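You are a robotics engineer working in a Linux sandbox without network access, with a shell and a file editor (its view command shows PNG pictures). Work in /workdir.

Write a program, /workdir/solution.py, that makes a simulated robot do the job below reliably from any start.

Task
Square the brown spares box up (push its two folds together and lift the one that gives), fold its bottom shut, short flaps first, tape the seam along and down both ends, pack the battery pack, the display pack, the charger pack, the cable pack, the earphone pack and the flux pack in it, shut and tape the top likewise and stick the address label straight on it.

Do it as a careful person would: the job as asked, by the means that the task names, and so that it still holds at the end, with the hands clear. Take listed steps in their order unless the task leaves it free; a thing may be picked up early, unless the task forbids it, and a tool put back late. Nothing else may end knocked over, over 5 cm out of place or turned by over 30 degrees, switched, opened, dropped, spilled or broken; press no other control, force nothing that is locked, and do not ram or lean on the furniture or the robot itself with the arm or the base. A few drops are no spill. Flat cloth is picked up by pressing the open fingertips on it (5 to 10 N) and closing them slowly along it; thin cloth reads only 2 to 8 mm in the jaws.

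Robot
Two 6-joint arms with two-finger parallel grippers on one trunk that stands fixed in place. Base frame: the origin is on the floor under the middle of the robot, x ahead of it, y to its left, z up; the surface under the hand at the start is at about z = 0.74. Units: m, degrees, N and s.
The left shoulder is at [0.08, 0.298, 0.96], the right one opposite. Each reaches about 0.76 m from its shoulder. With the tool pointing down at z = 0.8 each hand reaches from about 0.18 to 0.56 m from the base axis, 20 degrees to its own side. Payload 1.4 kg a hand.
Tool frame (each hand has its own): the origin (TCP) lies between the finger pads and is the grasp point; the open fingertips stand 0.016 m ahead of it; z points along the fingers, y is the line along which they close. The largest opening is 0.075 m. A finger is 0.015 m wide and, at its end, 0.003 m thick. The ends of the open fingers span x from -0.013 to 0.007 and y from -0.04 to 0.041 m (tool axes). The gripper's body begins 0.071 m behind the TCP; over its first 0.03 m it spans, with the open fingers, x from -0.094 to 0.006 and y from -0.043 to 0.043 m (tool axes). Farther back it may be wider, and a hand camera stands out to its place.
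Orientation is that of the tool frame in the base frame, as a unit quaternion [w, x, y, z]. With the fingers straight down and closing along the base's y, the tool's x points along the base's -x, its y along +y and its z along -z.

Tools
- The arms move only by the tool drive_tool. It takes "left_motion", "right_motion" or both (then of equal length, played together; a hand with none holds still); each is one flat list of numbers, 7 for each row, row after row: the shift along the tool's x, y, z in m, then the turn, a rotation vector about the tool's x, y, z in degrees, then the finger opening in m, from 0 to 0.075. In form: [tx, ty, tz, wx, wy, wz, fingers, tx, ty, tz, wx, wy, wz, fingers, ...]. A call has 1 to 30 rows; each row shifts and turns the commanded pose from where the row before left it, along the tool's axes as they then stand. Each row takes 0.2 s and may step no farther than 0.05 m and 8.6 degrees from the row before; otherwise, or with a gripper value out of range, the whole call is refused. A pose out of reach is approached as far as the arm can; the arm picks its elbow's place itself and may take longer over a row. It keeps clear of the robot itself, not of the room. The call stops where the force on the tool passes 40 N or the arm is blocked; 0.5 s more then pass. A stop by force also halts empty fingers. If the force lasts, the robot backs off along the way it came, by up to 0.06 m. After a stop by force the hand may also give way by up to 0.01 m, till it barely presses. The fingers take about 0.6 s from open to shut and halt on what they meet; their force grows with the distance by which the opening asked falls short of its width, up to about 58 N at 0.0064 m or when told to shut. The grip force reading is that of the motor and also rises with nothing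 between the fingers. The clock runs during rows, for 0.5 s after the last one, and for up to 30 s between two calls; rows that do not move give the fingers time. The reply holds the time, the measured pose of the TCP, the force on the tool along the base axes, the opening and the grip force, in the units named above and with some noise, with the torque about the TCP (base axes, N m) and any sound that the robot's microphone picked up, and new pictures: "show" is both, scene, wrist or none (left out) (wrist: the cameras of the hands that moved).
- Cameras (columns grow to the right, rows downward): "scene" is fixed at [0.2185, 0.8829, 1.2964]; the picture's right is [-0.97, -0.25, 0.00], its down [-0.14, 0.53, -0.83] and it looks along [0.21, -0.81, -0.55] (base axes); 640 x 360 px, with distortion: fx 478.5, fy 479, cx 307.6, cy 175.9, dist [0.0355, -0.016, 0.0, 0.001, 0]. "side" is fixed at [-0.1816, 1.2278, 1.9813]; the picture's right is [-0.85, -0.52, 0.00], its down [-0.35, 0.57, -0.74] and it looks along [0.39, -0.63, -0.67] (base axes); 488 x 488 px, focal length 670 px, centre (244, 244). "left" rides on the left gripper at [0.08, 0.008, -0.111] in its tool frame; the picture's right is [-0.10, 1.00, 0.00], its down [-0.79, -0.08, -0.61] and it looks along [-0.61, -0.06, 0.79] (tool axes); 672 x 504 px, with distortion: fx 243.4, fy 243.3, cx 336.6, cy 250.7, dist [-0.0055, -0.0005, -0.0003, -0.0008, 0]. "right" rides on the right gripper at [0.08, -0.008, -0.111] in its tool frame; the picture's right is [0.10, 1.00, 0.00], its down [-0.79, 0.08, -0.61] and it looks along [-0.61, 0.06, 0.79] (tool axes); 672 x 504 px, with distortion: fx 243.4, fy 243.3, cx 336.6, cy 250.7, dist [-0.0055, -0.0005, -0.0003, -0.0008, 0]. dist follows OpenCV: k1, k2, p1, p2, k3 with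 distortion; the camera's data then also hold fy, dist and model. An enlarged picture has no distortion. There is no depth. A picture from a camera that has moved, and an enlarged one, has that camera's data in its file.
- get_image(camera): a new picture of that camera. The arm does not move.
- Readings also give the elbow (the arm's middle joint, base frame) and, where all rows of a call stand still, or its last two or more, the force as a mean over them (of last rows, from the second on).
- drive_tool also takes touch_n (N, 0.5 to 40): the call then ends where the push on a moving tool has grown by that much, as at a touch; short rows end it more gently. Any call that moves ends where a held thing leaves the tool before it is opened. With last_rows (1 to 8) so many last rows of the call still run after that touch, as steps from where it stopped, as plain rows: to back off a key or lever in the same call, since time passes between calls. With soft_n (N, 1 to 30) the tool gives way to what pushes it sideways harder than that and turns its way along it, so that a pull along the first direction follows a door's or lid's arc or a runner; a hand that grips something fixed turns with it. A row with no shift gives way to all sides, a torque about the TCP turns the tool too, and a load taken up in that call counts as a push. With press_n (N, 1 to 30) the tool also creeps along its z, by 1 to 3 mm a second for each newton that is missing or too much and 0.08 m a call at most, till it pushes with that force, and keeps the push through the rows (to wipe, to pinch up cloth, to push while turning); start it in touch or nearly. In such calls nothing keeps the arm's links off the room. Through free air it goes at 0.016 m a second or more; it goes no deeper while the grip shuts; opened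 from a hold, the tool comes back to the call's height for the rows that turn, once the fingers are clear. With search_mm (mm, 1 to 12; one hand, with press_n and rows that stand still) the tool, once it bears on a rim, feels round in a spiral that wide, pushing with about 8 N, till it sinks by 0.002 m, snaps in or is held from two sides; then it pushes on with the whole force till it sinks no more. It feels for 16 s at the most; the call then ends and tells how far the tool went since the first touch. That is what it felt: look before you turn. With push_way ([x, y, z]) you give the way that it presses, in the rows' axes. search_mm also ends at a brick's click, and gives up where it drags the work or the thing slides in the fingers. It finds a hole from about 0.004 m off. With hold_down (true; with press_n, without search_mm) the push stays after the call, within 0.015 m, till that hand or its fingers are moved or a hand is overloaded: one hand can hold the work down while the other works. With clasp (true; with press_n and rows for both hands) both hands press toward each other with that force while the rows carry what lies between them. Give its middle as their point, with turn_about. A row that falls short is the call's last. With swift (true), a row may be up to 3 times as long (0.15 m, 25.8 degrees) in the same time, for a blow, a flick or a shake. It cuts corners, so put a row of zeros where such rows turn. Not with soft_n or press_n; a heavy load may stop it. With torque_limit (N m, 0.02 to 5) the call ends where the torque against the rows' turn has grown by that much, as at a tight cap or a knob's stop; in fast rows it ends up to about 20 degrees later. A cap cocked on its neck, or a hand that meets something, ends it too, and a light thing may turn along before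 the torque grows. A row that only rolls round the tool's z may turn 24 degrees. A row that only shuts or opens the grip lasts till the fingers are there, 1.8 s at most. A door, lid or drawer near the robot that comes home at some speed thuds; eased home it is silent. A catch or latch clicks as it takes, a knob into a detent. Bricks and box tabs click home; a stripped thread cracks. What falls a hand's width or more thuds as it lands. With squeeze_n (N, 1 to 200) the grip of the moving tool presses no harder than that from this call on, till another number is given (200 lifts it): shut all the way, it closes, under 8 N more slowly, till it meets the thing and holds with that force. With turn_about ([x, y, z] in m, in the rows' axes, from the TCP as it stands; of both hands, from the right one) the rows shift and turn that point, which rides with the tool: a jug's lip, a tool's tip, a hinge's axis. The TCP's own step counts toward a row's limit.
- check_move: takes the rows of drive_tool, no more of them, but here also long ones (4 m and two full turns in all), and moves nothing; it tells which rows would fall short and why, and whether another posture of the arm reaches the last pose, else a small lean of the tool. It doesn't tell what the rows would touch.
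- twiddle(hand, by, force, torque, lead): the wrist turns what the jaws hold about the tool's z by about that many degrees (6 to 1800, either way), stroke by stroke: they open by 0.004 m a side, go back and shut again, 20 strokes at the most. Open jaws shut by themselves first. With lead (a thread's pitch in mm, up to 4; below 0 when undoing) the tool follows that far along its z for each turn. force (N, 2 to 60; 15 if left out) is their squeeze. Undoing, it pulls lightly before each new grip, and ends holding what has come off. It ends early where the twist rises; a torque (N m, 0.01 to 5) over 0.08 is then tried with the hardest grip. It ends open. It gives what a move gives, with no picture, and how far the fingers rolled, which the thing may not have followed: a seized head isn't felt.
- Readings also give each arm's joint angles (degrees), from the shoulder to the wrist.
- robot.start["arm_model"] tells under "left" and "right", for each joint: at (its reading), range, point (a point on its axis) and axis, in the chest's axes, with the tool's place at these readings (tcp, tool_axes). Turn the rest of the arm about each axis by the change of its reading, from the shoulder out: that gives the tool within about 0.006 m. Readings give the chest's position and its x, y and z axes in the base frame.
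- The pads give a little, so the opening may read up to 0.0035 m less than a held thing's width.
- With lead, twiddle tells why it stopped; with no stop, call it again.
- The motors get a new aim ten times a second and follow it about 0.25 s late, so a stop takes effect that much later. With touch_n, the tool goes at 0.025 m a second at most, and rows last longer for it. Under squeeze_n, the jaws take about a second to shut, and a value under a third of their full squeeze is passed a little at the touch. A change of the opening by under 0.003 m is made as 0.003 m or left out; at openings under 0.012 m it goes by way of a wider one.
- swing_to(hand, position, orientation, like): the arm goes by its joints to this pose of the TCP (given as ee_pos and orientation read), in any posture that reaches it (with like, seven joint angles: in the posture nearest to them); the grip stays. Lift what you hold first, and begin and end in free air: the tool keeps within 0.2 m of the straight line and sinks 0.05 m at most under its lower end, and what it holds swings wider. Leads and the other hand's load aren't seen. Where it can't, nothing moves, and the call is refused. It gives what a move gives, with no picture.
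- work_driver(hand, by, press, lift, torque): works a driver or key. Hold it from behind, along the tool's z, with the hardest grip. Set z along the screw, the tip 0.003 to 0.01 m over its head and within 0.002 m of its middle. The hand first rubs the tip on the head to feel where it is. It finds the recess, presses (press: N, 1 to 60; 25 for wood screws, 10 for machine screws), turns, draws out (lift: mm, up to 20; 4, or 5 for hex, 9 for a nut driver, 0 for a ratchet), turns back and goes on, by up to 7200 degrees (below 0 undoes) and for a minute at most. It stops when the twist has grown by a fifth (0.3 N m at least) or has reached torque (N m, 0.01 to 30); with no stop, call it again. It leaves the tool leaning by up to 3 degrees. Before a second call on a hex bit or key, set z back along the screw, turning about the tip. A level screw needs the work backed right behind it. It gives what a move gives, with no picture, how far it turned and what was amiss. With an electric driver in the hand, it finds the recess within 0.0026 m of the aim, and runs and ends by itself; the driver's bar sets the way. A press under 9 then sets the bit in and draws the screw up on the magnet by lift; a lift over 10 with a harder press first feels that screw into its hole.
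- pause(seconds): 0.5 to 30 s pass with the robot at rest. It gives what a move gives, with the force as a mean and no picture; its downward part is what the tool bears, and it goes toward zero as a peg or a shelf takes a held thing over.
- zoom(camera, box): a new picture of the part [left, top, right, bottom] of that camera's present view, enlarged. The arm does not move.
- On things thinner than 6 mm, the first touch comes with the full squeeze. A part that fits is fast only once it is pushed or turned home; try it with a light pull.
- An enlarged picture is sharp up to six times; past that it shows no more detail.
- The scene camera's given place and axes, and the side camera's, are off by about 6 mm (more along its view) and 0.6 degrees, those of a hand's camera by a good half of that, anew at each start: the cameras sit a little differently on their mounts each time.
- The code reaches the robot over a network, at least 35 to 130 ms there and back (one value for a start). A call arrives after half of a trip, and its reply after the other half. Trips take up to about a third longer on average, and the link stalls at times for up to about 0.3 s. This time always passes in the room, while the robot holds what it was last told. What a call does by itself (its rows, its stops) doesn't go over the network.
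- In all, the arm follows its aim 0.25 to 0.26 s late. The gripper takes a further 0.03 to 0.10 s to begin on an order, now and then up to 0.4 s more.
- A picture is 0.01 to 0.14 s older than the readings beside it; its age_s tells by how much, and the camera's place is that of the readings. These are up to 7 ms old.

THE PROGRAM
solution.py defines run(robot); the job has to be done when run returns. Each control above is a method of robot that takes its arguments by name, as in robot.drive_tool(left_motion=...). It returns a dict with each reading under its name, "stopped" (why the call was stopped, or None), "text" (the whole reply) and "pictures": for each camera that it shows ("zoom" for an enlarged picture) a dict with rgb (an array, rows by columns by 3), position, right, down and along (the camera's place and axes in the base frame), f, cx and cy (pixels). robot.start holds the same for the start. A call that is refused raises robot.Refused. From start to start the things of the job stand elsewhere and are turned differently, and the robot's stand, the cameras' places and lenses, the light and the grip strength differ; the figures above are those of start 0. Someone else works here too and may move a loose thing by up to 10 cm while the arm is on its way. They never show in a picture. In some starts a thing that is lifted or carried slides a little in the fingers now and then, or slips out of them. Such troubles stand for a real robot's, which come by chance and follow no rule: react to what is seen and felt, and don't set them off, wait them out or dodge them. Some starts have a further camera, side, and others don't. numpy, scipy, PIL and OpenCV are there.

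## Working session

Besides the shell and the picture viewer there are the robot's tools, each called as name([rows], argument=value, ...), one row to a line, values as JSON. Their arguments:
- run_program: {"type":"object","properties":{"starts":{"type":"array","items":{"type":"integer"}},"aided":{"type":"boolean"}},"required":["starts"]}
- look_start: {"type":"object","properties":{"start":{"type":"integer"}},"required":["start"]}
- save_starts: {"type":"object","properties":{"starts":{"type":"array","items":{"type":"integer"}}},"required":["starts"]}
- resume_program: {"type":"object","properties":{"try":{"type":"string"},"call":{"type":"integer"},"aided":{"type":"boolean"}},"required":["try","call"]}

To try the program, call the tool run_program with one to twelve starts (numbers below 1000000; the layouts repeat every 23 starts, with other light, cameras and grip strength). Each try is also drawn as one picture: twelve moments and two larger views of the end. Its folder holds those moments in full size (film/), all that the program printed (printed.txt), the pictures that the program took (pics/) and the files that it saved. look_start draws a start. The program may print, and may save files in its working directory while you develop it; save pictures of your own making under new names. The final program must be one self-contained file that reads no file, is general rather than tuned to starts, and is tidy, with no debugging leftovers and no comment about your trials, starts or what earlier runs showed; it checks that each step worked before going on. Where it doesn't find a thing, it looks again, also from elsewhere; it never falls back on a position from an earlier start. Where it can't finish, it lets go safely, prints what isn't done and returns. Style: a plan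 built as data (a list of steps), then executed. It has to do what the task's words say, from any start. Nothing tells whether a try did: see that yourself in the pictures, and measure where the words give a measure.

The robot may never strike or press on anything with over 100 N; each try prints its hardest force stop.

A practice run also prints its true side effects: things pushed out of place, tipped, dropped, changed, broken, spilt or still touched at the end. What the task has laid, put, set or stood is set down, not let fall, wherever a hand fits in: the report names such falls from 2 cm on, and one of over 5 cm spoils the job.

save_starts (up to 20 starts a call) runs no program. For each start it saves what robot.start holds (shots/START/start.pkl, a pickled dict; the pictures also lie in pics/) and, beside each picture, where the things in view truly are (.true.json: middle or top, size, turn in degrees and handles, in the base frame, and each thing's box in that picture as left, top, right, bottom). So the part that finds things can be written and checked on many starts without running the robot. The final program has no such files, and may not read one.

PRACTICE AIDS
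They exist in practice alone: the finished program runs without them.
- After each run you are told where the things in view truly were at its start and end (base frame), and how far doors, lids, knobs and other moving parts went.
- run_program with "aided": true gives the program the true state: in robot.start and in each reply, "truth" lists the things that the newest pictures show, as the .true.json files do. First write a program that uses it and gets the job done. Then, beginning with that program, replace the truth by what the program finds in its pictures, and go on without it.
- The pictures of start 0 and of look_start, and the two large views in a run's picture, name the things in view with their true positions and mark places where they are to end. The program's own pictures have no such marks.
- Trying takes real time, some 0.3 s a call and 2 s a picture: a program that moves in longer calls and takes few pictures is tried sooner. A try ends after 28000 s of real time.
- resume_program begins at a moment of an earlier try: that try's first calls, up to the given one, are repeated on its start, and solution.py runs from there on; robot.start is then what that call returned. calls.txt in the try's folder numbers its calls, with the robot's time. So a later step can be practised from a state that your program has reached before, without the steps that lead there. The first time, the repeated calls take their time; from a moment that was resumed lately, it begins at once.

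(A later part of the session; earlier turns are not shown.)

```bash
cd /workdir && cat prog/c_job.py prog/e_square.py
```

```text
# ---------------------------------------------------------------- the job


class Job:
    """What is known about the things on the table, and the ways to look at them."""

    def __init__(self, robot):
        self.body = Body(robot)
        self.left, self.right = self.arms = self.body.arms
        self.stock = {arm: Viewpoints(arm) for arm in self.arms}
        self.survey = []
        self.box = self.middle = None
        self.flaps, self.floor = np.zeros(8), LOW_CLEAR

    def box_outline(self):
        return box_shape(self.middle, self.flaps, *self.box)

    def picture(self, arm):
        return View(arm, self.body.call('get_image', camera=arm.name)['pictures'][arm.name])

    def look(self, targets, avoid=(), floor=None):
        """Takes each hand to where it sees its points, and a picture there."""
        floor = floor or self.floor
        self.body.rise(*targets, height=floor + 0.01)
        self.body.swing({arm: self.stock[arm].best(points, floor, avoid=[view.reading for view in avoid if view.arm is arm])
                         for arm, points in targets.items()}, floor)
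        return [self.picture(arm) for arm in targets]

    def hover(self, goals):
        return self.body.hover(goals, self.floor + 0.01)

    def rise(self, *arms):
        return self.body.rise(*arms, height=self.floor + 0.01)

    def park(self, *arms):
        """Takes the hands up and out to their own sides."""
        if arms:
            self.hover({arm: Goal(vec(0.3, 0.28 * arm.side, 0.98), frame(0.35 * X - Z, -X)) for arm in arms})

    def sight(self, arm, shape, colour, pose, yaws, region):
        """Looks at a thing where it was last seen, and farther round if it is not there."""
        views = []
        for reach in (0.04, 0.13, 0.13, 0.3):
            around = patch(-reach, reach, -reach, reach) + level(pose, 0)
            for _ in range(2):
                views += self.look({arm: around}, views)
            found = find(views, shape, colour, region & (range_from(pose) < reach + 0.16), yaws)
            if found is not None:
                return found
        raise Trouble('it is not where it was')


def balance(views, measure, tint):
    """Sets each camera's colour cast so that what is measured in its views has this tint, as a rule."""
    for arm in {view.arm for view in views}:
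        arm.cast = arm.cast + np.median(np.hstack([measure(view).reshape(3, -1) for view in views if view.arm is arm]), 1) - tint


def find(views, shape, colour, region, yaws):
    """The place and yaw of a thing that lies on the table within the region, or None."""
    low, high = np.concatenate(shape).min(0), np.concatenate(shape).max(0)
    body = printed(colour) if low[2] == 0 else colour
    image = plan_view(views, body, TABLE + high[2]) * region
    if body is not colour:
        tinted = cv2.GaussianBlur(plan_view(views, colour, TABLE + high[2] / 2), (0, 0), 0.015 / CELL)
        image = image * plan_view(views, body, TABLE + 0.003) * ramp(tinted, 0.05, 0.25)
    for _ in range(3):
        guess, score = find_shape(image, shape, yaws)
        turns = (0, 90) if 0 < abs((high - low) @ (X - Y)) < 0.035 else (0,)
        fit = max((align(views, lambda *pose: placed(shape, *pose), guess + turn * Z, (0.015, 0.015, 20), body, (20, 14, 8, 5, 3, 3), spacing=4)
                   for turn in turns), key=lambda fit: fit.share)
        log('find', colour.__name__, guess, score, fit.values, fit.share, fit.count)
        if score > 0.15 and fit.share > 0.6 and fit.count > 15:
            return fit.values
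        image = image * ~footprint(placed(shape, *guess), 0.01)
    return None


def calibrate(job):
    """Finds the flat box, and from many views of it the errors of the joints and camera mounts."""
    for arm in job.arms:
        arm.opening = 0
    views, middle = [], patch(0.2, 0.66, -0.26, 0.3)
    for _ in range(2):
        views += job.look({arm: middle for arm in job.arms}, views, CLEAR)
    balance(views, lambda view: view.tints()[:, 440:500, 300:400], GRIPPER_TINT)
    rough = find_shape(plan_view(views, brown, TABLE + 0.008), lying_tube(0, 0, 0, 2), range(-150, 30, 4))[0]
    fit = align(views, lying_tube, (*rough, 2), (0.02, 0.02, 5, 0.01), brown, (30, 22, 14, 8, 5, 3, 3))
    log('rough', rough, fit[:4])
    corners = lying_tube(*fit.values).reshape(-1, 3)
    corners = corners[cv2.convexHull(corners[:, :2].astype(np.float32), returnPoints=False)[:, 0]]
    for k in range(10):
        ends = {arm: corners[corners[:, 1] * arm.side > fit.values[1] * arm.side] for arm in job.arms}
        views += job.look({arm: corners if k < 5 else ends[arm] for arm in job.arms}, views)
    inside = placed([patch(-0.15, 0.15, -0.09, 0.09, 0.008)], *fit.values[:3])[0][None]
    balance(views, lambda view: view.tints_at(inside), CARD_TINT)
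    fit = align(views, lying_tube, fit.values, (0.02, 0.02, 5, 0.01), brown, (30, 22, 14, 8, 5))
    fit = align(views, lying_tube, fit.values, (1e-4, 1e-4, 0.02, 0.01), brown, (30, 22, 14, 8, 5, 3, 3), learn=True)
    log('fine', fit[:4])
    job.survey, job.box = views, fit.values


def fixtures(job, top):
    """The cells that are off the table or under something that is not to be moved."""
    movable = [placed(pack_shape(PACKS[name]), *pose)[0] for name, pose in job.packs.items()]
    taken = (top < 0.6) & ~footprint([*movable, *lying_tube(*job.box), *placed(GUN_OUTLINE, *job.gun)], 0.025) & job.table
    return ~job.table | (GRID[..., 1] > 0.6) | (cv2.morphologyEx(taken.astype(np.uint8), cv2.MORPH_OPEN, np.ones((11, 11))) > 0)


def survey(job):
    """Looks over the table till its edges, the tape gun, the label and all packs are found."""
    views, sides = [], {job.left: patch(0.2, 0.75, 0.05, 0.6), job.right: patch(0.22, 0.78, -0.5, 0)}
    for _ in range(3):
        for _ in range(3):
            views += job.look(sides, views, CLEAR)
        seen = job.survey + views
        top = plan_view(seen, cream, TABLE)
        near, way = find_edge(top, [vec(x, 0, 0) for x in np.arange(0.11, 0.48, 0.002)], 0, 0.42)
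        side, left = find_edge(top, [near + 0.3 * way + y * Y for y in np.arange(-0.64, -0.3, 0.002)], 90, 0.27)
        job.edge, job.wall, job.depth = near[0], side[1], (GRID - near) @ way
        job.table = (job.depth > 0) & (job.depth < 0.65) & ((GRID - side) @ left > 0)
        job.gun = find(seen, GUN_SHAPE, scarlet, job.table & (GRID[..., 1] < 0.1), range(-180, 180, 8))
        job.label = find(seen, LABEL_SHAPE, white, job.table & (GRID[..., 1] < job.wall + 0.26), range(-180, 0, 10))
        if job.gun is not None and job.label is not None:
            job.loose = job.table & (job.depth < 0.5) & (GRID[..., 1] > job.wall + 0.25) & (GRID[..., 1] < 0.66)
            job.loose &= ~footprint(placed(GUN_SHAPE, *job.gun), 0.04)
            job.packs = {name: find(seen, pack_shape(pack), pack.colour, job.loose, range(0, 180, 15)) for name, pack in PACKS.items()}
            log('survey', job.edge, job.wall, job.gun, job.label, job.packs)
            if all(pose is not None for pose in job.packs.values()):
                job.fixed = fixtures(job, top)
                return
        job.survey = []
    raise Trouble('the tape gun, the label or a pack was not found')


# ---------------------------------------------------------------- squaring the box up

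FOLD = (LENGTH + WIDTH) / 2
STILTS, UPRIGHT = TABLE + FLAP + HALF, TABLE + CARD / 2 + HALF
CROSSWISE, FOR_TAPE = (0.41, 0.02, -80), (0.455, -0.01, -31)


def flat_place(job):
    """Where the flat box is best opened: well on the table, with room for a finger beside the tape gun."""
    taken = footprint(placed(GUN_OUTLINE, *job.gun))
    for y in np.arange(-0.01, 0.15, 0.005):
        pose = vec(max(0.38, job.edge + 0.1), y, -87)
        if not (taken & footprint(placed([brick(-FOLD, FOLD, -0.125, 0.125, 0, 0), brick(0, FOLD + 0.03, -0.04, 0.04, 0, 0)], *pose), 0.012)).any():
            break
    return pose


def work_zone(job):
    """The part of the table that the box and the hands need."""
    target = flat_place(job)
    swept = [solid for pose in np.linspace(job.box[:3], target, 6)[1:] for solid in lying_tube(*pose, 2)]
    return footprint(swept, 0.008) | (range_from(level(target, 0) - (FOLD + 0.02) * heading(target[2])) < 0.065) | (GRID[..., 1] < 0.23)


def make_room(job):
    clear_zone(job, work_zone(job))


def locate_lying(job, shear=2):
    """Measures the place, yaw and shear of the box while it lies on a long wall."""
    views, guess = [], vec(*job.box[:3], shear)
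    for attempt in range(3):
        corners = lying_tube(*guess).reshape(-1, 3)[::7]
        for _ in range(1 + attempt):
            views += job.look({arm: corners if attempt == 0 else patch(0.2, 0.66, -0.26, 0.3) for arm in job.arms}, views)
        if attempt:
            guess[:3] = find_shape(plan_view(views, brown, TABLE + 0.008), lying_tube(0, 0, 0, 2), range(-150, 30, 4))[0]
        fits = [align(views, lying_tube, guess + vec(0, 0, 0, more), (0.02, 0.02, 5, 15), brown, (40, 30, 22, 14, 8, 5, 3, 3))
                for more in ((0,) if shear == 2 else (0, -20, 20, 2 - shear))]
        fit = max(fits, key=lambda fit: fit.share)
        log('lying', fit.values, fit.share, fit.count, state(2))
        if fit.share > 0.6:
            job.box = fit.values
            return job.box
    raise Trouble('the box is not to be seen')


def slide_flat(job):
    """Slides the flat box to its place with a fingertip of each hand."""
    target = flat_place(job)
    for _ in range(6):
        pose = locate_lying(job)[:3]
        change = target - pose
        if norm(change[:2]) < 0.015 and abs(change[2]) < 5:
            return
        change *= min(1, 40 / max(abs(change[2]), 1))
        paths = {arm: [] for arm in job.arms}
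        for k in np.linspace(0, 1, int(norm(change[:2]) / 0.012 + abs(change[2]) / 5) + 3):
            for arm in job.arms:
                out = heading(90 * arm.side + (k - 0.5) * change[2])
                place = level(pose + k * change, TABLE + 0.009) + 0.095 * out
                paths[arm].append(Goal(place, arm.lean(place, 0.25 * X - Z - 0.4 * out, -X), 0))
        if job.hover({arm: path[0] for arm, path in paths.items()}) and job.body.move({arm: raised(path[0], 0.015) for arm, path in paths.items()}):
            slide(job.body, paths, 5)
            job.box[:3] = pose + change
        job.rise(*job.arms)
    raise Trouble('the flat box does not slide')


def folds(job):
    """The box's left fold and its hinge on the table, and the ways along and across it."""
    x, y, yaw, shear = job.box
    u = heading(yaw)
    middle = vec(x, y, TABLE + CARD) - WIDTH / 2 * cos(shear) * u
    return middle - LENGTH / 2 * u, middle + LENGTH / 2 * u, u, cross(Z, u)


def stop_at_fold(fold, u, v):
    """The left fingertip as a stop at the left fold."""
    return Goal(level(fold, TABLE) - 0.004 * u, frame(sin(42) * u - cos(42) * Z + 0.1 * v, -v), 0)


def shifted(goal, by, **changes):
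    return goal._replace(place=goal.place + by, **changes)


def touch_down(job, goals):
    """Brings fingertips down on the table, and tells how high it is to each of them."""
    job.hover(goals)
    job.body.move({arm: raised(goal, 0.015) for arm, goal in goals.items()})
    job.body.move({arm: raised(goal, -0.004) for arm, goal in goals.items()}, 0.005)
    return [np.clip(arm.at()[2] - TABLE, -0.005, 0.005) for arm in goals]


def crack(job):
    """Pushes the two folds together and lifts the right one as it gives, till the end walls are upright."""
    body, left, right = job.body, job.left, job.right
    fold, hinge, u, v = folds(job)
    stop, push = stop_at_fold(fold, u, v), Goal(level(hinge, TABLE) + (WIDTH + 0.005) * u, frame(0.08 * v - Z, -v), 0)
    ground = touch_down(job, {left: shifted(stop, -0.014 * u), right: shifted(push, 0.014 * u)})
    stop, push = raised(stop, ground[0]), raised(push, ground[1] + 0.003)
    body.move({left: shifted(stop, 0.002 * Z - 0.014 * u), right: shifted(push, 0.001 * Z + 0.014 * u)}, rows=2)
    body.move({left: raised(stop, 0.001), right: push}, 0.005)

    def squeeze(angle, force, rows=2):
        place = hinge + (WIDTH + 0.003) * (cos(angle) * u + sin(angle) * Z) + (ground[1] - 0.004) * Z
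        way = unit(place - stop.place)
        return body.move({left: stop._replace(force=force * (way @ u) * u - (4 + 0.3 * force) * Z),
                          right: Goal(place, right.lean(place, 0.08 * v - Z, -v, 2), 0, 0.4 * Z - force * way)}, rows=rows)

    squeeze(1, 6)
    squeeze(12, 6, 4)
    span = norm(right.at() - left.at())
    for force in (12, 16, 19, 22, 25, 28, 31, 31):
        squeeze(np.interp(force, (12, 22), (14, 22)), force, 3)
        rep(f'F{force} {(span - norm(right.at() - left.at())) * 1000:.1f}', right); peek()
        if norm(right.at() - left.at()) < span - 0.002 - 0.00056 * force:
            break
    extra, angle = 0, 12
    for _ in range(16):
        reach = right.at() - (left.at() - stop.place) @ u * u - hinge
        last, angle = angle, atan(reach[2] + 0.004, reach @ u)
        if angle > 92 or angle < 10:
            break
        extra = np.clip(extra + 0.15 * (10 - (angle - last)), -3, 8)
        squeeze(angle + 10, np.interp(angle, (14, 25, 60, 95), (force, 0.6 * force, 6, 5)) + extra)
        log('arc', angle, norm(reach), extra)
    body.pause(3)
    for back in np.arange(angle - 10, 35, -12):
        squeeze(back, np.interp(back, (30, 60, 90), (-6, 0, 2)))
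    body.move({left: shifted(stop, 0.004 * Z - 0.01 * u), right: right.goal()._replace(place=right.at() + 0.03 * u)})
    body.move({left: shifted(stop, 0.05 * Z - 0.04 * u)})
    job.rise(left, right)
    job.box[:2] += (WIDTH / 2 * (cos(45) - 1) * u)[:2]
    job.box[3] = 45


def overbend(job, most):
    """Takes the raised fold between two fingers and bends the walls past square, since they spring back."""
    body, left, right = job.body, job.left, job.right
    fold, hinge, u, v = folds(job)

    def notch(angle, force=0, slope=None, off=0):
        tilt = np.interp(angle, (0, 90, 145), (45, 40, 22))
        corner = hinge + WIDTH * (cos(angle) * u + sin(angle) * Z) + 0.0035 * (u + Z)
        upper = corner - 0.033 * (cos(tilt) + sin(tilt) / np.tan(np.radians(max(angle, 90 - tilt)))) * u
        place, way = upper + 0.0165 * (cos(tilt) * u - sin(tilt) * Z), unit(corner - fold)
        way = way if slope is None else cos(slope) * u + sin(slope) * Z
        return Goal(place + off * way, right.lean(place, 0.15 * v - cos(tilt) * Z - sin(tilt) * u, -v), 0.03, -force * way)

    stop, start = stop_at_fold(fold, u, v), job.box[3]
    job.hover({right: notch(start, off=0.05)})
    stop = raised(stop, touch_down(job, {left: shifted(stop, -0.014 * u)})[0])
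    body.move({left: shifted(stop, 0.002 * Z - 0.014 * u), right: notch(start, off=0.04)}, rows=2)
    body.move({left: raised(stop, 0.001), right: notch(start, off=0.012)}, 0.008)
    body.move({left: stop._replace(force=-5 * Z), right: notch(start, 2)}, 0.006)
    rep('nest'); peek()
    angles = np.arange(start, 108, 4)
    body.play({left: [stop._replace(force=3 * u - 7 * Z)] * len(angles), right: [notch(angle, 4.5) for angle in angles]})
    rep('108'); peek()
    body.move({right: notch(108, 7, 62)}, rows=2)
    body.move({left: shifted(stop, 0.003 * Z - 0.005 * u)})
    body.move({left: shifted(stop, 0.1 * Z - 0.15 * u)}, 0.025)
    rep('free'); peek()
    body.play({right: [notch(angle, 6, 62) for angle in np.linspace(108, most, 12)]})
    rep('most', right); peek()
    zoom(hinge, 0.3)
    body.pause(9)
    peek()
    body.play({right: [notch(angle, np.interp(angle, (90, most), (0, 4)), 62) for angle in np.linspace(most, 88, 12)]
               + [notch(88, off=off) for off in (0.02, 0.04)]})
    job.rise(left, right)
    job.box[:2] += (WIDTH / 2 * (cos(90) - cos(start)) * u)[:2]
    job.box[3] = 90


def square_up(job):
    most = 140
    for _ in range(6):
        if job.box[3] < 25:
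            job.floor = LOW_CLEAR
            slide_flat(job)
            job.floor = 0.92
            crack(job)
        else:
            overbend(job, most)
            most += 4
        if locate_lying(job, job.box[3])[3] > 84:
            return
    raise Trouble('the box does not stay square')


def clasp(job, middle, yaw, gap=0.0, force=0.0, skew=0 * Z):
    """Goals for the two shut hands against the end walls, the right one by the skew off the left one."""
    u, goals = heading(yaw), {}
    for arm in job.arms:
        inward = arm.side * u
        place = middle - (LENGTH / 2 + CARD + gap) * inward - arm.side * skew / 2
        goals[arm] = Goal(place, arm.lean(place, 0.68 * inward - 0.7 * Z + 0.22 * cross(Z, u), cross(u, Z)), 0, force * inward)
    return goals


def take_between(job, middle, yaw, force, skew=0 * Z):
    job.hover(clasp(job, middle, yaw, 0.035))
    job.body.move(clasp(job, middle, yaw, 0.014, 0, skew))
    job.body.move(clasp(job, middle, yaw, 0, 0, skew), 0.005)
    job.body.move(clasp(job, middle, yaw, 0, force, skew), rows=3)


def let_go(job, middle, yaw):
    job.body.move(clasp(job, middle, yaw, 0.004), rows=2)
    job.body.move(clasp(job, middle, yaw, 0.035), 0.012)
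    job.rise(*job.arms)


def stand_up(job):
    """Lifts the open box between two fingertips, off its middle, so that it swings bottom up.

    The fingertips are set a little askew, so that their push works against the box's folding flat again.
    """
    x, y, yaw, _ = job.box
    v, skew = heading(yaw + 90), 0.012
    pivot = vec(x, y, TABLE + CARD + WIDTH / 2) - 0.033 * v
    take_between(job, pivot, yaw, 7, skew * Z)
    rep('clasp'); peek()
    for ahead, up, swung in ((0.015, 0.04, 17), (0.025, 0.08, 45), (0.03, 0.125, 90)):
        job.body.move(clasp(job, pivot + ahead * v + up * Z, yaw, 0, 7, skew * (cos(swung) * Z + sin(swung) * v)), 0.01)
        rep(up); peek('up')
    middle, skew = level(site(job, *CROSSWISE), STILTS + 0.033) + max(y - 0.17, 0) * Y, skew * heading(10)
    job.body.move(clasp(job, middle + 0.035 * Z, -80, 0, 6, skew), 0.012)
    peek('over')
    job.body.move(clasp(job, middle - 0.003 * Z, -80, 0, 5, skew), 0.008)
    peek('down')
    job.floor = 1.0
    let_go(job, middle, -80)
    peek()
    job.box, job.middle = vec(*middle[:2], -80, 90), STILTS
    locate_box(job)


def locate_box(job, *others):
    """Measures the place, yaw and shear of the squared box. The others are ways (middle, flaps) in which it may also stand."""
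    views, guess = [], job.box
    for attempt in range(3):
        corners = np.concatenate(job.box_outline())[::7]
        for _ in range(2):
            views += job.look({arm: corners for arm in job.arms}, views)
        if attempt:
            image = plan_view(views, brown, TABLE) * plan_view(views, brown, TABLE + 0.09) * (range_from(job.box) < 0.25)
            guess = vec(*find_shape(image, tube(90, [90] * 8), job.box[2] + np.arange(-40, 41, 8))[0], job.box[3])
        fits = [(align(views, partial(box_shape, *stance), guess, (0.02, 0.02, 8, 8), brown, (40, 30, 22, 14, 8, 5, 3, 3)), stance)
                for stance in ((job.middle, job.flaps), *others)]
        fit, stance = max(fits, key=lambda pair: pair[0].share)
        log('standing', fit.values, [f.share for f, _ in fits], fit.count, state(2))
        if fit.share > 0.6:
            job.box, (job.middle, job.flaps) = fit.values, stance
            return job.box
    raise Trouble('the box is not to be seen')
```

```bash
cd /workdir && cat prog/b_see.py
```

```text
# ---------------------------------------------------------------- pictures

COLUMNS, ROWS = 672, 504
LENS = vec(0.08, 0.008, -0.111)
JITTER = vec(0.25, 0.25, 0.25, 0.001, 0.001, 0.001)
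Fit = namedtuple('Fit', 'values spread share count shifts')


def hidden(pixels, opening):
    """Whether these pixels of a hand camera may be covered by its own gripper."""
    k = opening / OPEN
    half = np.interp(pixels[..., 1], (194, 195, 320, 365, 430, ROWS), (-1, 10 + 68 * k, 100 + 90 * k, 110 + 85 * k, 160, 100))
    aside = np.abs(pixels[..., 0] - 338)
    return (aside < half) & ((aside > 60 * k - 11) | (pixels[..., 1] > 322))


def sample(image, pixels):
    pixels = pixels.astype(np.float32)
    return cv2.remap(image, pixels[..., 0], pixels[..., 1], cv2.INTER_LINEAR)


def ramp(value, zero, one):
    return np.clip((value - zero) * (1 / (one - zero)), 0, 1)


class View:
    """A picture of a hand camera, and where it was taken."""

    def __init__(self, arm, picture):
        self.arm, self.reading = arm, arm.reading
        self.lens = picture['f'], picture.get('fy', picture['f']), picture['cx'], picture['cy'], *picture.get('dist', [0] * 4)[:4]
        place, axes = arm.ideal().chain(arm.reading)[2:]
        self.mount = axes.T @ (picture['position'] - place), axes.T @ np.column_stack([picture[k] for k in ('right', 'down', 'along')])
        self.rgb = np.array(picture['rgb'], np.uint8)
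        r, g, b = cv2.split(np.log(cv2.GaussianBlur(self.rgb.astype(np.float32), (0, 0), 0.8) + 4))
        self.logs = np.stack([r - g, g - b, np.maximum(np.maximum(r, g), b)])
        self.clear = (~hidden(np.stack(np.meshgrid(range(COLUMNS), range(ROWS)), -1), arm.width)).astype(np.uint8)
        self.shift = np.zeros(6)
        self.place = self.axes = self.basis = None
        self.locate()

    def tints(self):
        """How much redder, yellower and lighter than the table each pixel is, as logarithms."""
        return self.logs - self.arm.cast.astype(np.float32)[:, None, None]

    def tints_at(self, points):
        tints, visible = self.spread_out(cv2.merge(list(self.tints())), points)
        return tints[visible].T

    def locate(self):
        """Sets the camera's pose from the arm's calibration, and how that pose depends on it."""
        errors = self.arm.errors
        points, lines, place, axes = self.arm.chain(self.reading + errors[:6])
        self.place = place + axes @ (self.mount[0] + errors[9:12])
        self.axes = axes @ rotation(errors[6:9]) @ self.mount[1]
        one, none = np.eye(3), np.zeros((3, 3))
        swings = (np.radians(np.cross(about, self.place - at)).T for about, at in ((lines, points), (one, points[0])))
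        self.basis = np.block([[np.transpose(lines), axes, none, one, none], [next(swings), none, axes, next(swings), one]])

    def project(self, points, shift=None):
        shift = self.shift if shift is None else shift
        d = (points - self.place - shift[3:]) @ (rotation(shift[:3]) @ self.axes)
        fx, fy, cx, cy, k1, k2, p1, p2 = self.lens
        x, y = (d[..., k] / np.maximum(d[..., 2], 0.01) for k in (0, 1))
        r = np.minimum(x * x + y * y, 4)
        k = 1 + k1 * r + k2 * r * r
        return np.stack([cx + fx * (x * k + 2 * p1 * x * y + p2 * (r + 2 * x * x)),
                         cy + fy * (y * k + p1 * (r + 2 * y * y) + 2 * p2 * x * y)], -1)

    def outline(self, pixels, spacing):
        """Points on the outline of projected convex solids, each a mix of two corners, and their normals."""
        mask = np.zeros((2 * ROWS, 2 * COLUMNS), np.uint8)
        found, first = [np.zeros((0, 5))], 0
        for corners in pixels:
            hull = cv2.convexHull(corners.astype(np.float32), returnPoints=False)[:, 0]
            cv2.fillConvexPoly(mask, np.round(np.clip(corners[hull], -3000, 3000) * 16).astype(np.int32), 1, shift=3)
            for i, j in zip(hull, np.roll(hull, -1)):
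                side = corners[j] - corners[i]
                count = round(min(norm(side), 900) / spacing)
                found += [[(first + i, first + j, (k + 0.5) / count, side[1] / norm(side), -side[0] / norm(side))] for k in range(count)]
            first += len(corners)
        found = np.concatenate(found)
        if len(found):
            at, normals = mix(np.concatenate(pixels), found), found[:, 3:]
            filled = [sample(mask, 2 * (at + k * normals)[None])[0] > 0 for k in (-3, 1.2, 5)]
            framed = (at > 6).all(1) & (at < (COLUMNS - 7, ROWS - 7)).all(1)
            found = found[filled[0] & ~filled[1] & ~filled[2] & framed & (sample(self.clear, at[None])[0] > 0)]
        return found

    def seek(self, member, at, normals, reach):
        """How far along each normal a thing's colour ends, and how sure that is."""
        steps = np.arange(-reach - 4, reach + 4.1, 0.5)
        pixels, side = at[:, None] + steps[:, None] * normals[:, None], normals[:, None, ::-1] * (1.3, -1.3)
        inside, rgb = (sum(sample(image, pixels + k * side) / np.float32(3) for k in (-1, 0, 1)) for image in (member, self.rgb))
        band, clear = cv2.blur(inside, (6, 1)), sample(self.clear, pixels)
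        score = np.roll(band, 5, 1) * (1 - np.roll(band, -5, 1)) * np.roll(clear, -6, 1) * np.roll(clear, 6, 1)
        score = (score * np.exp(-0.25 * (steps / reach) ** 2))[:, 8:-8]
        slope, index = np.sum((np.roll(rgb, 1, 1) - np.roll(rgb, -1, 1)) ** 2, 2), np.arange(len(steps))
        peak = (slope * (np.abs(index - 8 - score.argmax(1)[:, None]) <= 4)).argmax(1)
        slope = slope * (np.abs(index - peak[:, None]) <= 2) + 1e-6
        return slope @ steps / slope.sum(1), score.max(1)

    def spread_out(self, image, points):
        """The image's values at a grid of points in the room, and whether each is in view."""
        pixels = self.project(points)
        return sample(image, pixels), (sample(self.clear, pixels) > 0) & ((points - self.place) @ self.axes[:, 2] > 0.02)


def mix(corners, found):
    return corners[found[:, 0].astype(int)] * (1 - found[:, 2:3]) + corners[found[:, 1].astype(int)] * found[:, 2:3]


def align(views, model, guess, spread, colour, reaches=(22, 14, 8, 5, 3, 3), learn=False, spacing=7):
    """Fits the values of a model made of convex solids to the outline of its colour in the views.

    The cameras may shift within the doubt of the arms' calibration; with learn, that is updated.
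    """
    guess, spread, n, m = vec(*guess), vec(*spread), len(guess), len(DOUBT)
    arms = list(dict.fromkeys(view.arm for view in views))
    size = n + m * len(arms) + 6 * len(views)
    maps = np.zeros((len(views), n + 6, size))
    for k, view in enumerate(views):
        a, b = n + m * arms.index(view.arm), n + m * len(arms) + 6 * k
        maps[k, :n, :n], maps[k, n:, a:a + m], maps[k, n:, b:b + 6] = np.diag(spread), view.basis @ view.arm.doubt, np.diag(JITTER)
    members, state, nudges = [colour(*view.tints()) for view in views], np.zeros(size), np.concatenate([spread, JITTER]) * 1e-3
    for reach in reaches:
        values = guess + spread * state[:n]
        solids = model(*values)
        corners = [np.concatenate(solids)] + [np.concatenate(model(*(values + d))) for d in np.diag(nudges[:n])]
        slopes, misses, sure = [np.zeros((0, size))], [[]], [[]]
        for view, member, own in zip(views, members, maps):
            shift = own[n:] @ state
            pixels = [view.project(c, shift) for c in corners] + [view.project(corners[0], shift + d) for d in np.diag(nudges[n:])]
            found = view.outline(np.split(pixels[0], np.cumsum([len(s) for s in solids])[:-1]), spacing)
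            if len(found):
                offset, score = view.seek(member, mix(pixels[0], found), found[:, 3:], reach)
                slope = np.array([(mix(p - pixels[0], found) * found[:, 3:]).sum(1) for p in pixels[1:]]).T / nudges
                slopes, misses, sure = slopes + [slope @ own], misses + [-offset], sure + [score]
        slopes, misses, sure = np.concatenate(slopes), np.concatenate(misses), np.concatenate(sure) > 0.35
        change = np.zeros(size)
        for k in range(8):
            weights = sure / (1 + ((misses + slopes @ change) / max(reach * 0.8 ** k / 2, 0.8)) ** 2) ** 2 / (2 + reach ** 2 / 4)
            normal = slopes.T @ (slopes * weights[:, None]) + np.eye(size)
            change = -np.linalg.solve(normal, slopes.T @ (weights * misses) + state)
        state = state + change
    good, left = sure & (np.abs(misses + slopes @ change) < 1.6), np.linalg.inv(normal)
    if learn:
        for k, arm in enumerate(arms):
            part = slice(n + m * k, n + m * k + m)
            arm.correct(arm.doubt @ state[part], arm.doubt @ np.linalg.cholesky(left[part, part]))
        for view, shift in zip(views, state[n + m * len(arms):].reshape(-1, 6) * JITTER):
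            view.shift = shift
            view.locate()
    return Fit(guess + spread * state[:n], spread * np.sqrt(np.diag(left)[:n]), good.sum() / max(len(good), 1), good.sum(), maps[:, n:] @ state)


class Viewpoints:
    """A stock of postures of one arm, above the table and on its own side, to look from."""

    def __init__(self, arm):
        angles = np.random.default_rng(0).uniform((-25, -25, 45, -10, 40, -110), (60, 80, 150, 82, 140, 110), (120000, 6))
        hull, (places, axes) = arm.hull(angles), arm.forward(angles, LENS * (1, arm.side, 1))
        low, high, (elbow, wrist) = (hull * (1, arm.side, 1)).min(1), hull.max(1), arm.chain(angles)[0][2:4]
        safe = (low > (0.17, 0.03, LOW_CLEAR)).all(1) & (low[:, 2] < 1.17) & (high[:, 0] < 0.54) & (axes[:, 2, 2] < -0.6)
        safe &= (hull[..., 1].min(1) > -0.37) & (elbow[:, 1] > -0.35) & (wrist[:, 1] > -0.31) & (wrist[:, 1] * arm.side > 0.07)
        mount = np.column_stack([(-0.1 * arm.side, 1, 0), (-0.79, -0.08 * arm.side, -0.61), (-0.61, -0.06 * arm.side, 0.79)])
        self.arm, self.angles, self.places, self.axes, self.low = arm, angles[safe], places[safe], axes[safe] @ mount, low[safe, 2]

    def missed(self, points):
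        """For each posture, the share of the points that its camera would not see."""
        d = (points[None] - self.places[:, None]) @ self.axes
        pixels = (336, 251) + 243 * d[..., :2] / np.maximum(d[..., 2:], 0.01)
        framed = (pixels > 25).all(2) & (pixels < (COLUMNS - 25, ROWS - 25)).all(2)
        return 1 - (framed & ~hidden(pixels + (0, 18), self.arm.opening + 0.012) & ~hidden(pixels, 0)).mean(1)

    def best(self, points, floor, stand=None, avoid=()):
        """A near posture that shows the points, from about this stand and unlike the ones to avoid."""
        cost = 20 * self.missed(points) + np.abs(self.angles - self.arm.wanted).max(1) / 150 + 100 * (self.low < floor)
        cost += 4 * np.linalg.norm(self.places - points.mean(0), axis=1)
        if stand is not None:
            cost += 8 * np.linalg.norm(self.places - stand, axis=1)
        for angles in avoid:
            cost += 4 * np.exp(-np.sum(((self.angles - angles) / (15, 25, 30, 25, 30, 70)) ** 2, 1) / 2)
        return self.angles[cost.argmin()]


# ---------------------------------------------------------------- shapes and colours

LENGTH, WIDTH, HALF, FLAP, CARD = 0.22, 0.15, 0.048, 0.076, 0.004
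CUBE = np.array([(i, j, k) for i in (0, 1) for j in (0, 1) for k in (0, 1)], float)


def block(corner, a, b, c):
    return corner + CUBE @ np.array([a, b, c])


def tube(shear, flaps):
    """Walls and flaps: x along the length, z toward the end with the first four of the eight flaps."""
    x, y = X * LENGTH / 2, heading(shear) * WIDTH / 2
    corners, solids = [-x - y, x - y, x + y, y - x], []
    for k in range(4):
        p, q = corners[k], corners[(k + 1) % 4]
        along = unit(q - p)
        out, half, slot = cross(along, Z), HALF - CARD * (k % 2), 0.001 + 0.003 * (k % 2)
        solids.append(block(p - half * Z, q - p, out * CARD, 2 * half * Z))
        for end, fold in ((Z, flaps[k]), (-Z, flaps[4 + k])):
            face = out * cos(fold) + end * sin(fold)
            solids.append(block(p + slot * along + half * end + (out - face) * CARD / 2, q - p - 2 * slot * along,
                                face * CARD, (end * cos(fold) - out * sin(fold)) * FLAP))
    return np.array(solids)


def lying_tube(x, y, yaw, shear, flaps=(0,) * 8):
    u = heading(yaw)
    return tube(shear, flaps) @ np.array([u, Z, cross(u, Z)]) + vec(x, y, TABLE + CARD + WIDTH / 2 * sin(shear))


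def box_shape(middle, flaps, x, y, yaw, shear):
    """The box standing with its middle at that height, or without one lying on a long wall."""
    return list(lying_tube(x, y, yaw, shear, flaps)) if middle is None else placed(tube(shear, flaps), x, y, yaw, middle)


CARD_TINT, GRIPPER_TINT = vec(0.163, 0.165, -0.3), vec(-0.04, -0.12, -1.5)


def brown(red, yellow, light):
    return ramp(red + yellow, 0.1, 0.22) * ramp(red, 0.02, 0.09) * ramp(red + yellow, 0.8, 0.6)


def cream(red, yellow, light):
    return ramp(cv2.magnitude(red, yellow), 0.1, 0.05) * ramp(light, -0.8, -0.5)


def blue(red, yellow, light):
    return ramp(yellow, -0.18, -0.3) * ramp(red, -0.06, -0.14)


def black(red, yellow, light):
    return ramp(light, -0.45, -0.8) * ramp(cv2.magnitude(red + 0.05, yellow + 0.12), 0.25, 0.15)


def white(red, yellow, light):
    return ramp(cv2.magnitude(red + 0.05, yellow + 0.15), 0.1, 0.05) * ramp(light, -0.5, -0.2)


def orange(red, yellow, light):
    return ramp(red, 0.18, 0.28) * ramp(yellow, 0, 0.15) * ramp(yellow / np.maximum(red, 0.1), 3, 2)


def green(red, yellow, light):
    return ramp(red, -0.1, -0.2) * ramp(yellow, -0.24, -0.14)


def purple(red, yellow, light):
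    return ramp(yellow, -0.18, -0.3) * ramp(red, -0.07, -0.01)


def scarlet(red, yellow, light):
    return ramp(red - np.maximum(yellow, 0), 0.15, 0.4)


def printed(colour):
    """A colour together with the white print on it."""
    def both(red, yellow, light):
        return np.maximum(colour(red, yellow, light), ramp(cv2.magnitude(red, yellow), 0.07, 0.13) * (1 - brown(red, yellow, light)) * ramp(light, -0.9, -0.6))
    return both


Pack = namedtuple('Pack', 'width length height colour')
PACKS = {'battery': Pack(0.05, 0.07, 0.022, blue), 'display': Pack(0.05, 0.068, 0.024, black),
         'charger': Pack(0.046, 0.06, 0.036, white), 'cable': Pack(0.042, 0.072, 0.028, orange),
         'earphone': Pack(0.048, 0.056, 0.03, green), 'flux': Pack(0.042, 0.042, 0.032, purple)}


def placed(solids, x, y, yaw, z=TABLE):
    return [solid @ rotation(-yaw * Z) + vec(x, y, z) for solid in solids]


def brick(x0, x1, y0, y1, z0, z1):
    return block(vec(x0, y0, z0), (x1 - x0) * X, (y1 - y0) * Y, (z1 - z0) * Z)


def disc(x, y, radius, z0, z1):
    return np.array([vec(x, y, z) + radius * heading(yaw) for z in (z0, z1) for yaw in range(0, 360, 15)])


def pack_shape(pack):
    """Only the top of the white pack differs enough from the table."""
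    return [brick(-pack.width / 2, pack.width / 2, -pack.length / 2, pack.length / 2, (pack.height - 0.001) * (pack.colour is white), pack.height)]


GUN_SHAPE = [np.vstack([brick(-0.149, -0.021, -0.03, -0.008, 0.017, 0.041), brick(-0.149, -0.021, -0.026, -0.012, 0.013, 0.045)]),
             disc(0.039, 0.0083, 0.038, 0.054, 0.055)]
GUN_OUTLINE = [GUN_SHAPE[0], disc(0.039, 0.0075, 0.055, 0, 0.055), brick(-0.02, 0.154, -0.063, -0.005, 0, 0.055)]
LABEL_SHAPE = [brick(-0.0382, 0.0382, -0.0574, 0.0574, 0.0755, 0.0758)]

CELL = 0.004
GRID = np.stack(np.meshgrid(np.arange(0.1, 0.9, CELL), np.arange(-0.7, 0.75, CELL), 0.0, indexing='ij'), -1)[:, :, 0]


def plan_view(views, colour, z):
    """The mean of a colour over the views, on a level plane."""
    total = seen = 0
    for view in views:
        values, visible = view.spread_out(colour(*view.tints()), GRID + z * Z)
        weight = visible * ramp(np.linalg.norm(GRID + z * Z - view.place, axis=2) / (view.place[2] - z), 3.5, 1.5)
        total, seen = total + values * weight, seen + weight
    return (total / np.maximum(seen, 0.3)).astype(np.float32)


def cells(points):
    """Places as the columns and rows of a plan view."""
    return (np.asarray(points)[..., :2] - GRID[0, 0, :2])[..., ::-1] / CELL


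def cell_of(point):
    return tuple(np.clip(np.round(cells(point)[::-1]).astype(int), 0, np.array(GRID.shape[:2]) - 1))


def distance_to(mask):
    return cv2.distanceTransform((~mask).astype(np.uint8), cv2.DIST_L2, 5) * CELL


def range_from(point):
    return np.linalg.norm(GRID - level(point, 0), axis=2)


def footprint(solids, margin=0.0, shape=GRID.shape[:2]):
    """The cells of a plan view that lie under the solids."""
    mask = np.zeros(shape, np.uint8)
    for solid in solids:
        cv2.fillConvexPoly(mask, cv2.convexHull(np.round(cells(solid) * 8).astype(np.int32)), 1, shift=3)
    return distance_to(mask > 0) <= margin


def route(toll, prize, start):
    """The cheapest way from the start, with a toll for each cell passed and a price for ending there."""
    far, toll = prize.astype(np.float32), toll.astype(np.float32)
    for _ in range(250):
        for kernel, length in ((cv2.MORPH_CROSS, 1), (cv2.MORPH_RECT, 1.42)):
            far = np.minimum(far, cv2.erode(far, cv2.getStructuringElement(kernel, (3, 3))) + toll * np.float32(length))
    way = [cell_of(start)]
    while far[way[-1]] < prize[way[-1]] - 0.1 and len(way) < 400:
        i, j = way[-1]
        way.append(min(((i + a, j + b) for a in (-1, 0, 1) for b in (-1, 0, 1) if a or b),
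                       key=lambda cell: far[cell] + toll[i, j] * np.hypot(cell[0] - i, cell[1] - j)))
    return np.array([GRID[cell] for cell in way])


def find_shape(image, shape, yaws):
    """The place and yaw at which a shape stands out most in a plan view, and how much."""
    half, best = int(np.linalg.norm(np.concatenate(shape) * FLAT, axis=1).max() / CELL) + 6, (-1,)
    for yaw in yaws:
        inner, outer = (footprint(placed(shape, *GRID[half, half, :2], yaw), margin, (2 * half + 1,) * 2) for margin in (0, 0.016))
        rim = outer & ~inner
        score = cv2.filter2D(image, -1, inner / inner.sum() - 0.6 * rim / rim.sum(), borderType=cv2.BORDER_CONSTANT)
        cell = np.unravel_index(score.argmax(), score.shape)
        best = max(best, (score[cell], *GRID[cell][:2], yaw))
    return vec(*best[1:]), best[0]


def find_edge(image, places, inward, half):
    """The one of these places where a straight edge of the image's bright part lies, and the way inward."""
    def contrast(line):
        place, way = line
        points = place + np.linspace(-half, half, 80)[:, None] * cross(Z, way)
        return np.diff(sample(image, cells([points - 0.008 * way, points + 0.008 * way])), axis=0).sum()
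    return max(((place, heading(inward + turn)) for place in places for turn in range(-10, 11)), key=contrast)


def patch(x0, x1, y0, y1, z=TABLE):
    return np.array([(x, y, z) for x in np.linspace(x0, x1, 4) for y in np.linspace(y0, y1, 4)])
```

```bash
cd /workdir && cat prog/f_flaps.py prog/j_label.py; cat tmp/ed.py
```

```text
# ---------------------------------------------------------------- folding the flaps

def rim(job, height=0.0):
    """The middle of the box's upper end, and the ways along and across it."""
    u = heading(job.box[2])
    return level(job.box, job.middle + HALF + height), u, cross(Z, u)


def site(job, x, y, yaw):
    """The pose nearest to this one at which the box stands well on the table and clear of what is behind."""
    behind = GRID[job.fixed & (job.depth > 0.2) & (np.abs(GRID[..., 1] - y) < 0.12), 0].min(initial=1)
    half = (LENGTH * abs(cos(yaw)) + WIDTH * abs(sin(yaw))) / 2
    return vec(min(max(x, job.edge + max(half - 0.01, 0.115)), behind - half - 0.015), y, yaw)


def shove(job, x, y, yaw):
    """Slides the standing box between two fingertips till it is at about this pose."""
    target = site(job, x, y, yaw)
    for _ in range(4):
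        pose = job.box[:3]
        change = target - pose
        if norm(change[:2]) < 0.018 and abs(change[2]) < 5:
            return
        height = job.middle + 0.008
        take_between(job, level(pose, height), pose[2], 5)
        stages = [clasp(job, level(pose + k * change, height), pose[2] + k * change[2], 0, 5)
                  for k in np.linspace(0, 1, int(norm(change[:2]) / 0.01 + abs(change[2]) / 4) + 3)]
        job.body.play({arm: [stage[arm] for stage in stages + stages[-1:]] for arm in job.arms})
        rep('shoved'); peek()
        let_go(job, level(target, height), target[2])
        job.box[:3] = target
        locate_box(job)
    raise Trouble('the box does not go to its place')


def fold_short_flaps(job):
    """Bends both short flaps well past level, since they spring back, and draws the fingers out."""
    body = job.body
    middle, u, v = rim(job, -CARD)

    def fingers(angle, radius, force=0.0, gap=0.0):
        goals, tilt = {}, np.interp(angle, (90, 150), (18, 12))
        for arm in job.arms:
            out = -arm.side * u
            place = middle + (LENGTH / 2 + gap - radius * sin(angle)) * out + radius * cos(angle) * Z + 0.003 * v
            goals[arm] = Goal(place, arm.lean(place, 0.25 * v - cos(tilt) * Z - sin(tilt) * out, sin(10) * out - cos(10) * v, 4), 0,
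                              -force * (cos(angle) * out + sin(angle) * Z))
        return goals

    def sweep(stages):
        stages = [fingers(*stage) for stage in stages]
        body.play({arm: [stage[arm] for stage in stages] for arm in job.arms})

    def bent():
        return [atan(LENGTH / 2 + (arm.at() - middle) @ u * arm.side, arm.at()[2] - middle[2]) for arm in job.arms]

    job.hover(fingers(0, 0.1, gap=0.03))
    body.move(fingers(0, 0.055, gap=0.02), 0.02)
    peek('before')
    for angles in np.split(np.linspace(7.5, 142.5, 18), 3):
        sweep((angle, np.interp(angle, (0, 60, 150), (0.055, 0.052, 0.044)), np.interp(angle, (0, 30), (2, 7))) for angle in angles)
        rep(bent()); peek()
        if min(bent()) < angles[-1] - 35:
            raise Trouble('a short flap is jammed')
    for force in (8.5, 10, 12):
        if min(bent()) < 144:
            sweep([(142.5, 0.045, force)] * 2)
            log('more', bent())
    body.pause(10)
    rep(bent()); peek()
    reached = min(bent())
    sweep([(145, 0.048, 3), (137, 0.053, 1), (130, 0.058)])
    sweep([(120, 0.064), (110, 0.068), (100, 0.068), (85, 0.068), (60, 0.06), (30, 0.06)])
    body.move(fingers(0, 0.1, gap=0.03))
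    job.rise(*job.arms)
    job.flaps[[1, 3]] = 90
    locate_box(job)
    if reached < 130:
        raise Trouble('a short flap does not stay down')


def fold_long_flap(job, out, pusher, push, slope, backer, back):
    """Bends one long flap down to level while the other hand backs the opposite wall."""
    body, radius = job.body, 0.055
    middle, u, _ = rim(job, 0.001)
    back = back._replace(place=middle - (WIDTH / 2 + 0.002) * out - 0.012 * Z)
    angles = np.arange(-30, 120)
    gaps = 0.002 + (FLAP - radius) * np.tan(np.radians(np.maximum(slope - angles, 0)))
    angle, more, drift, aside, brace = -6, 1.5, 0, np.zeros(2), np.zeros(3)
    for _ in range(40):
        aim = min(angle + 12, 93)
        along, normal = cos(aim) * Z - sin(aim) * out, cos(aim) * out + sin(aim) * Z
        force = aside @ (along, u) - (more + np.interp(aim, (0, 10, 50), (0, 2, 6))) * normal
        place = middle + (WIDTH / 2 + drift) * out + radius * along + np.interp(aim, angles, gaps) * normal
        body.play({pusher: [push._replace(place=place, force=force)], backer: [back._replace(force=brace - 0.85 * (force @ out) * out)]})
        miss = back.place - backer.at(back.point)
        drift, brace = np.clip(-miss @ out, -0.02, 0.02), np.clip(brace + 0.4 * backer.force_for(miss, back.point), -3, 3)
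        reach = pusher.at(push.point) - middle - (WIDTH / 2 + drift) * out
        last, angle = angle, np.interp(atan(-reach @ out, reach[2]), angles - atan(gaps, radius), angles)
        short = np.hypot(radius, np.interp(angle, angles, gaps)) - np.hypot(reach @ out, reach[2])
        needed = pusher.force_for(short * (cos(angle) * Z - sin(angle) * out) - (reach @ u) * u, push.point)
        aside = np.clip(aside + 0.6 * needed @ np.column_stack([along, u]), (-4, -3), (4, 3))
        more = np.clip(more + 0.12 * (8 - (angle - last)), -3, 8)
        log('flap', round(angle), round(short * 1000), round(drift * 1000), more, aside.round(1), brace.round(1))
        if angle > 80 and angle - last < 1.5:
            break
    body.pause(3)
    peek()
    push = push._replace(place=pusher.at(push.point))
    body.move({pusher: push, backer: shifted(back, -0.02 * out)}, rows=2)
    body.move({pusher: raised(push, 0.075)}, 0.015)
    if angle < 80:
        raise Trouble('a long flap does not go down')


def fold_long_flaps(job):
    body, left, right = job.body, job.left, job.right
    middle, u, v = rim(job, 0.001)
    slant, pair = frame(sin(35) * u - cos(35) * Z, -u), vec(-0.01, 0, 0.016)
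    near = Goal(middle - 0.095 * v + 0.055 * Z, frame(0.36 * v - Z, -v), 0.06, None, pair)
    far = Goal(middle + 0.095 * v + 0.055 * Z, slant, 0, None, TIP + 0.003 * np.sign(-slant[:, 1] @ v) * Y)
    behind = far._replace(place=middle + 0.09 * v - 0.012 * Z, axes=rotation(-30 * u) @ slant)
    before = near._replace(place=middle - 0.087 * v - 0.012 * Z, axes=frame(0.9 * v - Z, -v))
    job.hover({left: shifted(behind, 0.02 * v), right: shifted(near, -0.01 * v)})
    body.move({left: behind, right: near}, 0.02)
    fold_long_flap(job, -v, right, near, 18, left, behind)
    body.move({left: far, right: shifted(before, 0.072 * Z - 0.018 * v)})
    body.move({right: before}, 0.02)
    fold_long_flap(job, v, left, far, 10, right, before)
    job.rise(left, right)
    job.flaps[[0, 2]] = 50
    locate_box(job)


# ---------------------------------------------------------------- the label

PINCH, LABEL_HALF, LABEL_ASIDE = vec(-0.042, 0.02, 0), 0.0574, 0.03
DECK = vec(-1, -0.435, 0), vec(0.165, 0.435, 0.865)
BODY = np.vstack([brick(0.08, 0.105, -0.018, 0.018, -0.138, -0.108), brick(-0.094, 0.007, -0.043, 0.043, -0.087, -0.06)])


def pinch(middle, yaw, swing, tilt, side):
    """The goal at the near end of a label with this middle and yaw, the hand turned by swing and dipped by tilt."""
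    way = heading(yaw - swing)
    return Goal(middle + rotation(yaw * Z) @ PINCH, frame(cos(tilt) * way - sin(tilt) * Z, side * cross(Z, way)))


def fits(job, goal):
    """Whether the right arm gets to the goal, clear of the robot's deck and of the wall."""
    joints, _, place, axes = job.right.chain(job.right.solve(goal))
    links = np.linspace([joints[2], joints[3], joints[4]], [joints[3], joints[4], place + axes @ vec(-0.044, 0, -0.1)], 6).reshape(-1, 3)
    return job.right.margin(goal) > 3 and all(
        min(np.linalg.norm(points - np.clip(points, *DECK), axis=1).min(), points[:, 1].min() - job.wall) > radius + 0.01
        for points, radius in ((links, 0.04), (place + BODY @ axes.T, 0)))


def label_place(job):
    """Where the label belongs, on the far flap beside the seam, and its yaw there."""
    middle, u, v = rim(job, 0.003)
    return middle + LABEL_ASIDE * v, yaw_of(-u)


def peel_label(job):
    """Pinches the label's free end and peels it off its feeder. Tells the hand's swing and side."""
    body, arm = job.body, job.right
    job.label = job.sight(arm, LABEL_SHAPE, white, job.label, range(-180, 0, 10), job.table & (GRID[..., 1] < job.wall + 0.26))
    middle, yaw, (target, turn) = level(job.label, TABLE + 0.0757), job.label[2] + 90, label_place(job)
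    ways = [(swing, tilt, side) for swing in range(-30, 71, 10) for tilt in (25, 32, 40, 48) for side in (-1, 1)]
    for swing, tilt, side in sorted(ways, key=lambda way: abs(way[0] - 4) + 2 * way[1]):
        goal, laid = pinch(middle, yaw, swing, tilt, side)._replace(opening=0.04), pinch(target, turn, swing, 22, side)
        before, after = shifted(goal, -0.035 * goal.axes[:, 2]), shifted(goal, 0.07 * Z - 0.025 * heading(yaw), opening=0)
        if all(fits(job, stage) for stage in (goal, before, after, raised(before, 0.1), laid, raised(laid, 0.1))):
            break
    else:
        raise Trouble('the label is out of reach')
    log('pinch', job.label, swing, tilt, side)
    job.rise(arm)
    arm.opening = 0.04
    if body.swing({arm: arm.solve(raised(before, 0.1))}, 0.9) and body.reach(arm, before, 0.02) < 0.01 and body.reach(arm, goal) < 0.008:
        body.grip(arm, 0, squeeze_n=200)
        labrep('shut')
        body.move({arm: shifted(goal, 0.02 * Z - 0.012 * heading(yaw), opening=0)}, 0.008)
        body.move({arm: after}, 0.01)
        labrep('after')
    body.move({arm: raised(arm.goal(), 0.09)}, 0.02)
    return swing, side


def see_label(job, views, end, yaw, pitch, doubt):
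    """Fits the middle of the label's pinched end, its yaw, its pitch and its roll."""
    def sheet(x, y, z, yaw, pitch, roll):
        axes = rotation(yaw * Z) @ rotation(pitch * Y) @ rotation(roll * X)
        return [vec(x, y, z) + brick(0, 2 * LABEL_HALF, -0.0382, 0.0382, 0, 0.0003) @ axes.T]

    fit = align(views, sheet, (*end, yaw, pitch, 0), (0.01, 0.01, 0.004 * doubt, 8, 10 * doubt, 10 * doubt), white, (40, 30, 22, 14, 8, 5, 3, 3), spacing=4)
    log('label', fit[:4], 'expected', end, yaw)
    return fit


def lay_label(job, swing, side):
    """Lays the held label on the box from its free end on, holds it there and draws the fingers off it.

    False if no label is in the hand.
    """
    body, left, right = job.body, job.left, job.right
    target, turn = label_place(job)
    way, views = heading(turn), []
    goal = pinch(target + 0.09 * Z, turn, swing, 22, side)
    body.swing({right: right.solve(raised(goal, 0.03))}, 0.95)
    body.reach(right, goal)
    for _ in range(2):
        views += job.look({left: patch(-0.06, 0.06, -0.08, 0.08, 0.04) + target}, views, 0.97)
    end = target + 0.097 * Z - LABEL_HALF * way
    fit = see_label(job, views, end, turn, 32, 1)
    labrep('held')
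    if fit.share < 0.5:
        return False
    spin = rotation(wrap(turn - fit.values[3]) * Z)
    goal = Goal(level(end + spin @ (goal.place - fit.values[:3]), target[2]), spin @ goal.axes)
    finger = Goal(target, left.lean(target + 0.02 * Z, -Z - 0.3 * way, cross(Z, way)), 0)
    job.hover({left: shifted(finger, 0.07 * way)})
    for height, ahead in ((0.065, 0.016), (0.05, 0.014), (0.035, 0.007), (0.022, 0.003), (0.012, 0)):
        body.reach(right, shifted(goal, height * Z + ahead * way))
    labrep('laid')
    body.move({left: shifted(finger, 0.04 * way + 0.02 * Z)})
    for along in (0.04, 0.015, -0.005):
        body.move({left: shifted(finger, along * way + 0.012 * Z)}, 0.015)
        press_down(job, shifted(finger, along * way), [(0, force, 0) for force in (0, 3, 7)])
        if along > 0:
            body.move({left: shifted(finger, along * way + 0.012 * Z)}, rows=2)
    labrep('pressed')
    body.move({right: raised(goal, 0.016)._replace(opening=0.016)}, rows=4)
    labrep('open')
    body.move({right: shifted(goal, 0.02 * Z - 0.04 * goal.axes[:, 2] * FLAT)}, 0.006)
    labrep('out')
    body.move({left: raised(finger, 0.015), right: raised(right.goal(), 0.08)}, 0.02)
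    job.park(right)
    return True


def stick_label(job):
    for _ in range(3):
        if lay_label(job, *peel_label(job)):
            return
        job.body.grip(job.right, 0.04)
    raise Trouble('the label does not come off its feeder')


def smooth_label(job):
    """Strokes the label down in three lanes and checks that it lies flat and straight."""
    left, (target, turn), views = job.left, label_place(job), []
    way, across = heading(turn), heading(turn + 90)
    for aside in (0, 0.026, -0.026):
        places = target + aside * across + np.linspace(0.052, -0.056, 12)[:, None] * way
        path = [Goal(place, left.lean(place + 0.02 * Z, -Z - 0.15 * way, across), 0) for place in places]
        job.body.move({left: raised(path[0], 0.015)})
        slide(job.body, {left: path}, 4)
        job.body.move({left: raised(path[-1], 0.02)})
        labrep('lane')
    locate_box(job)
    for _ in range(2):
        views += job.look({left: patch(-0.06, 0.06, -0.08, 0.08, 0) + target}, views)
    fit = see_label(job, views, target - LABEL_HALF * way, turn, 0, 0.1)
    job.park(*job.arms)
    labrep('end')
    if fit.share < 0.6 or abs(wrap(fit.values[3] - job.box[2], 180)) > 6:
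        raise Trouble('the label does not lie flat and straight')
def ed(f,a,b,n=1):
    p='/workdir/prog/'+f; s=open(p).read(); assert s.count(a)>=1,(f,a[:60]); assert n==0 or s.count(a)==n,(f,a[:60],s.count(a)); open(p,'w').write(s.replace(a,b))
def func(f,name,text):
    import re
    p='/workdir/prog/'+f; s=open(p).read(); m=re.search(r'^def '+name+r'\(.*?(?=^\n\n\S|\Z)',s,re.S|re.M); assert m,name
    open(p,'w').write(s[:m.start()]+text.strip('\n')+'\n'+s[m.end():])
```

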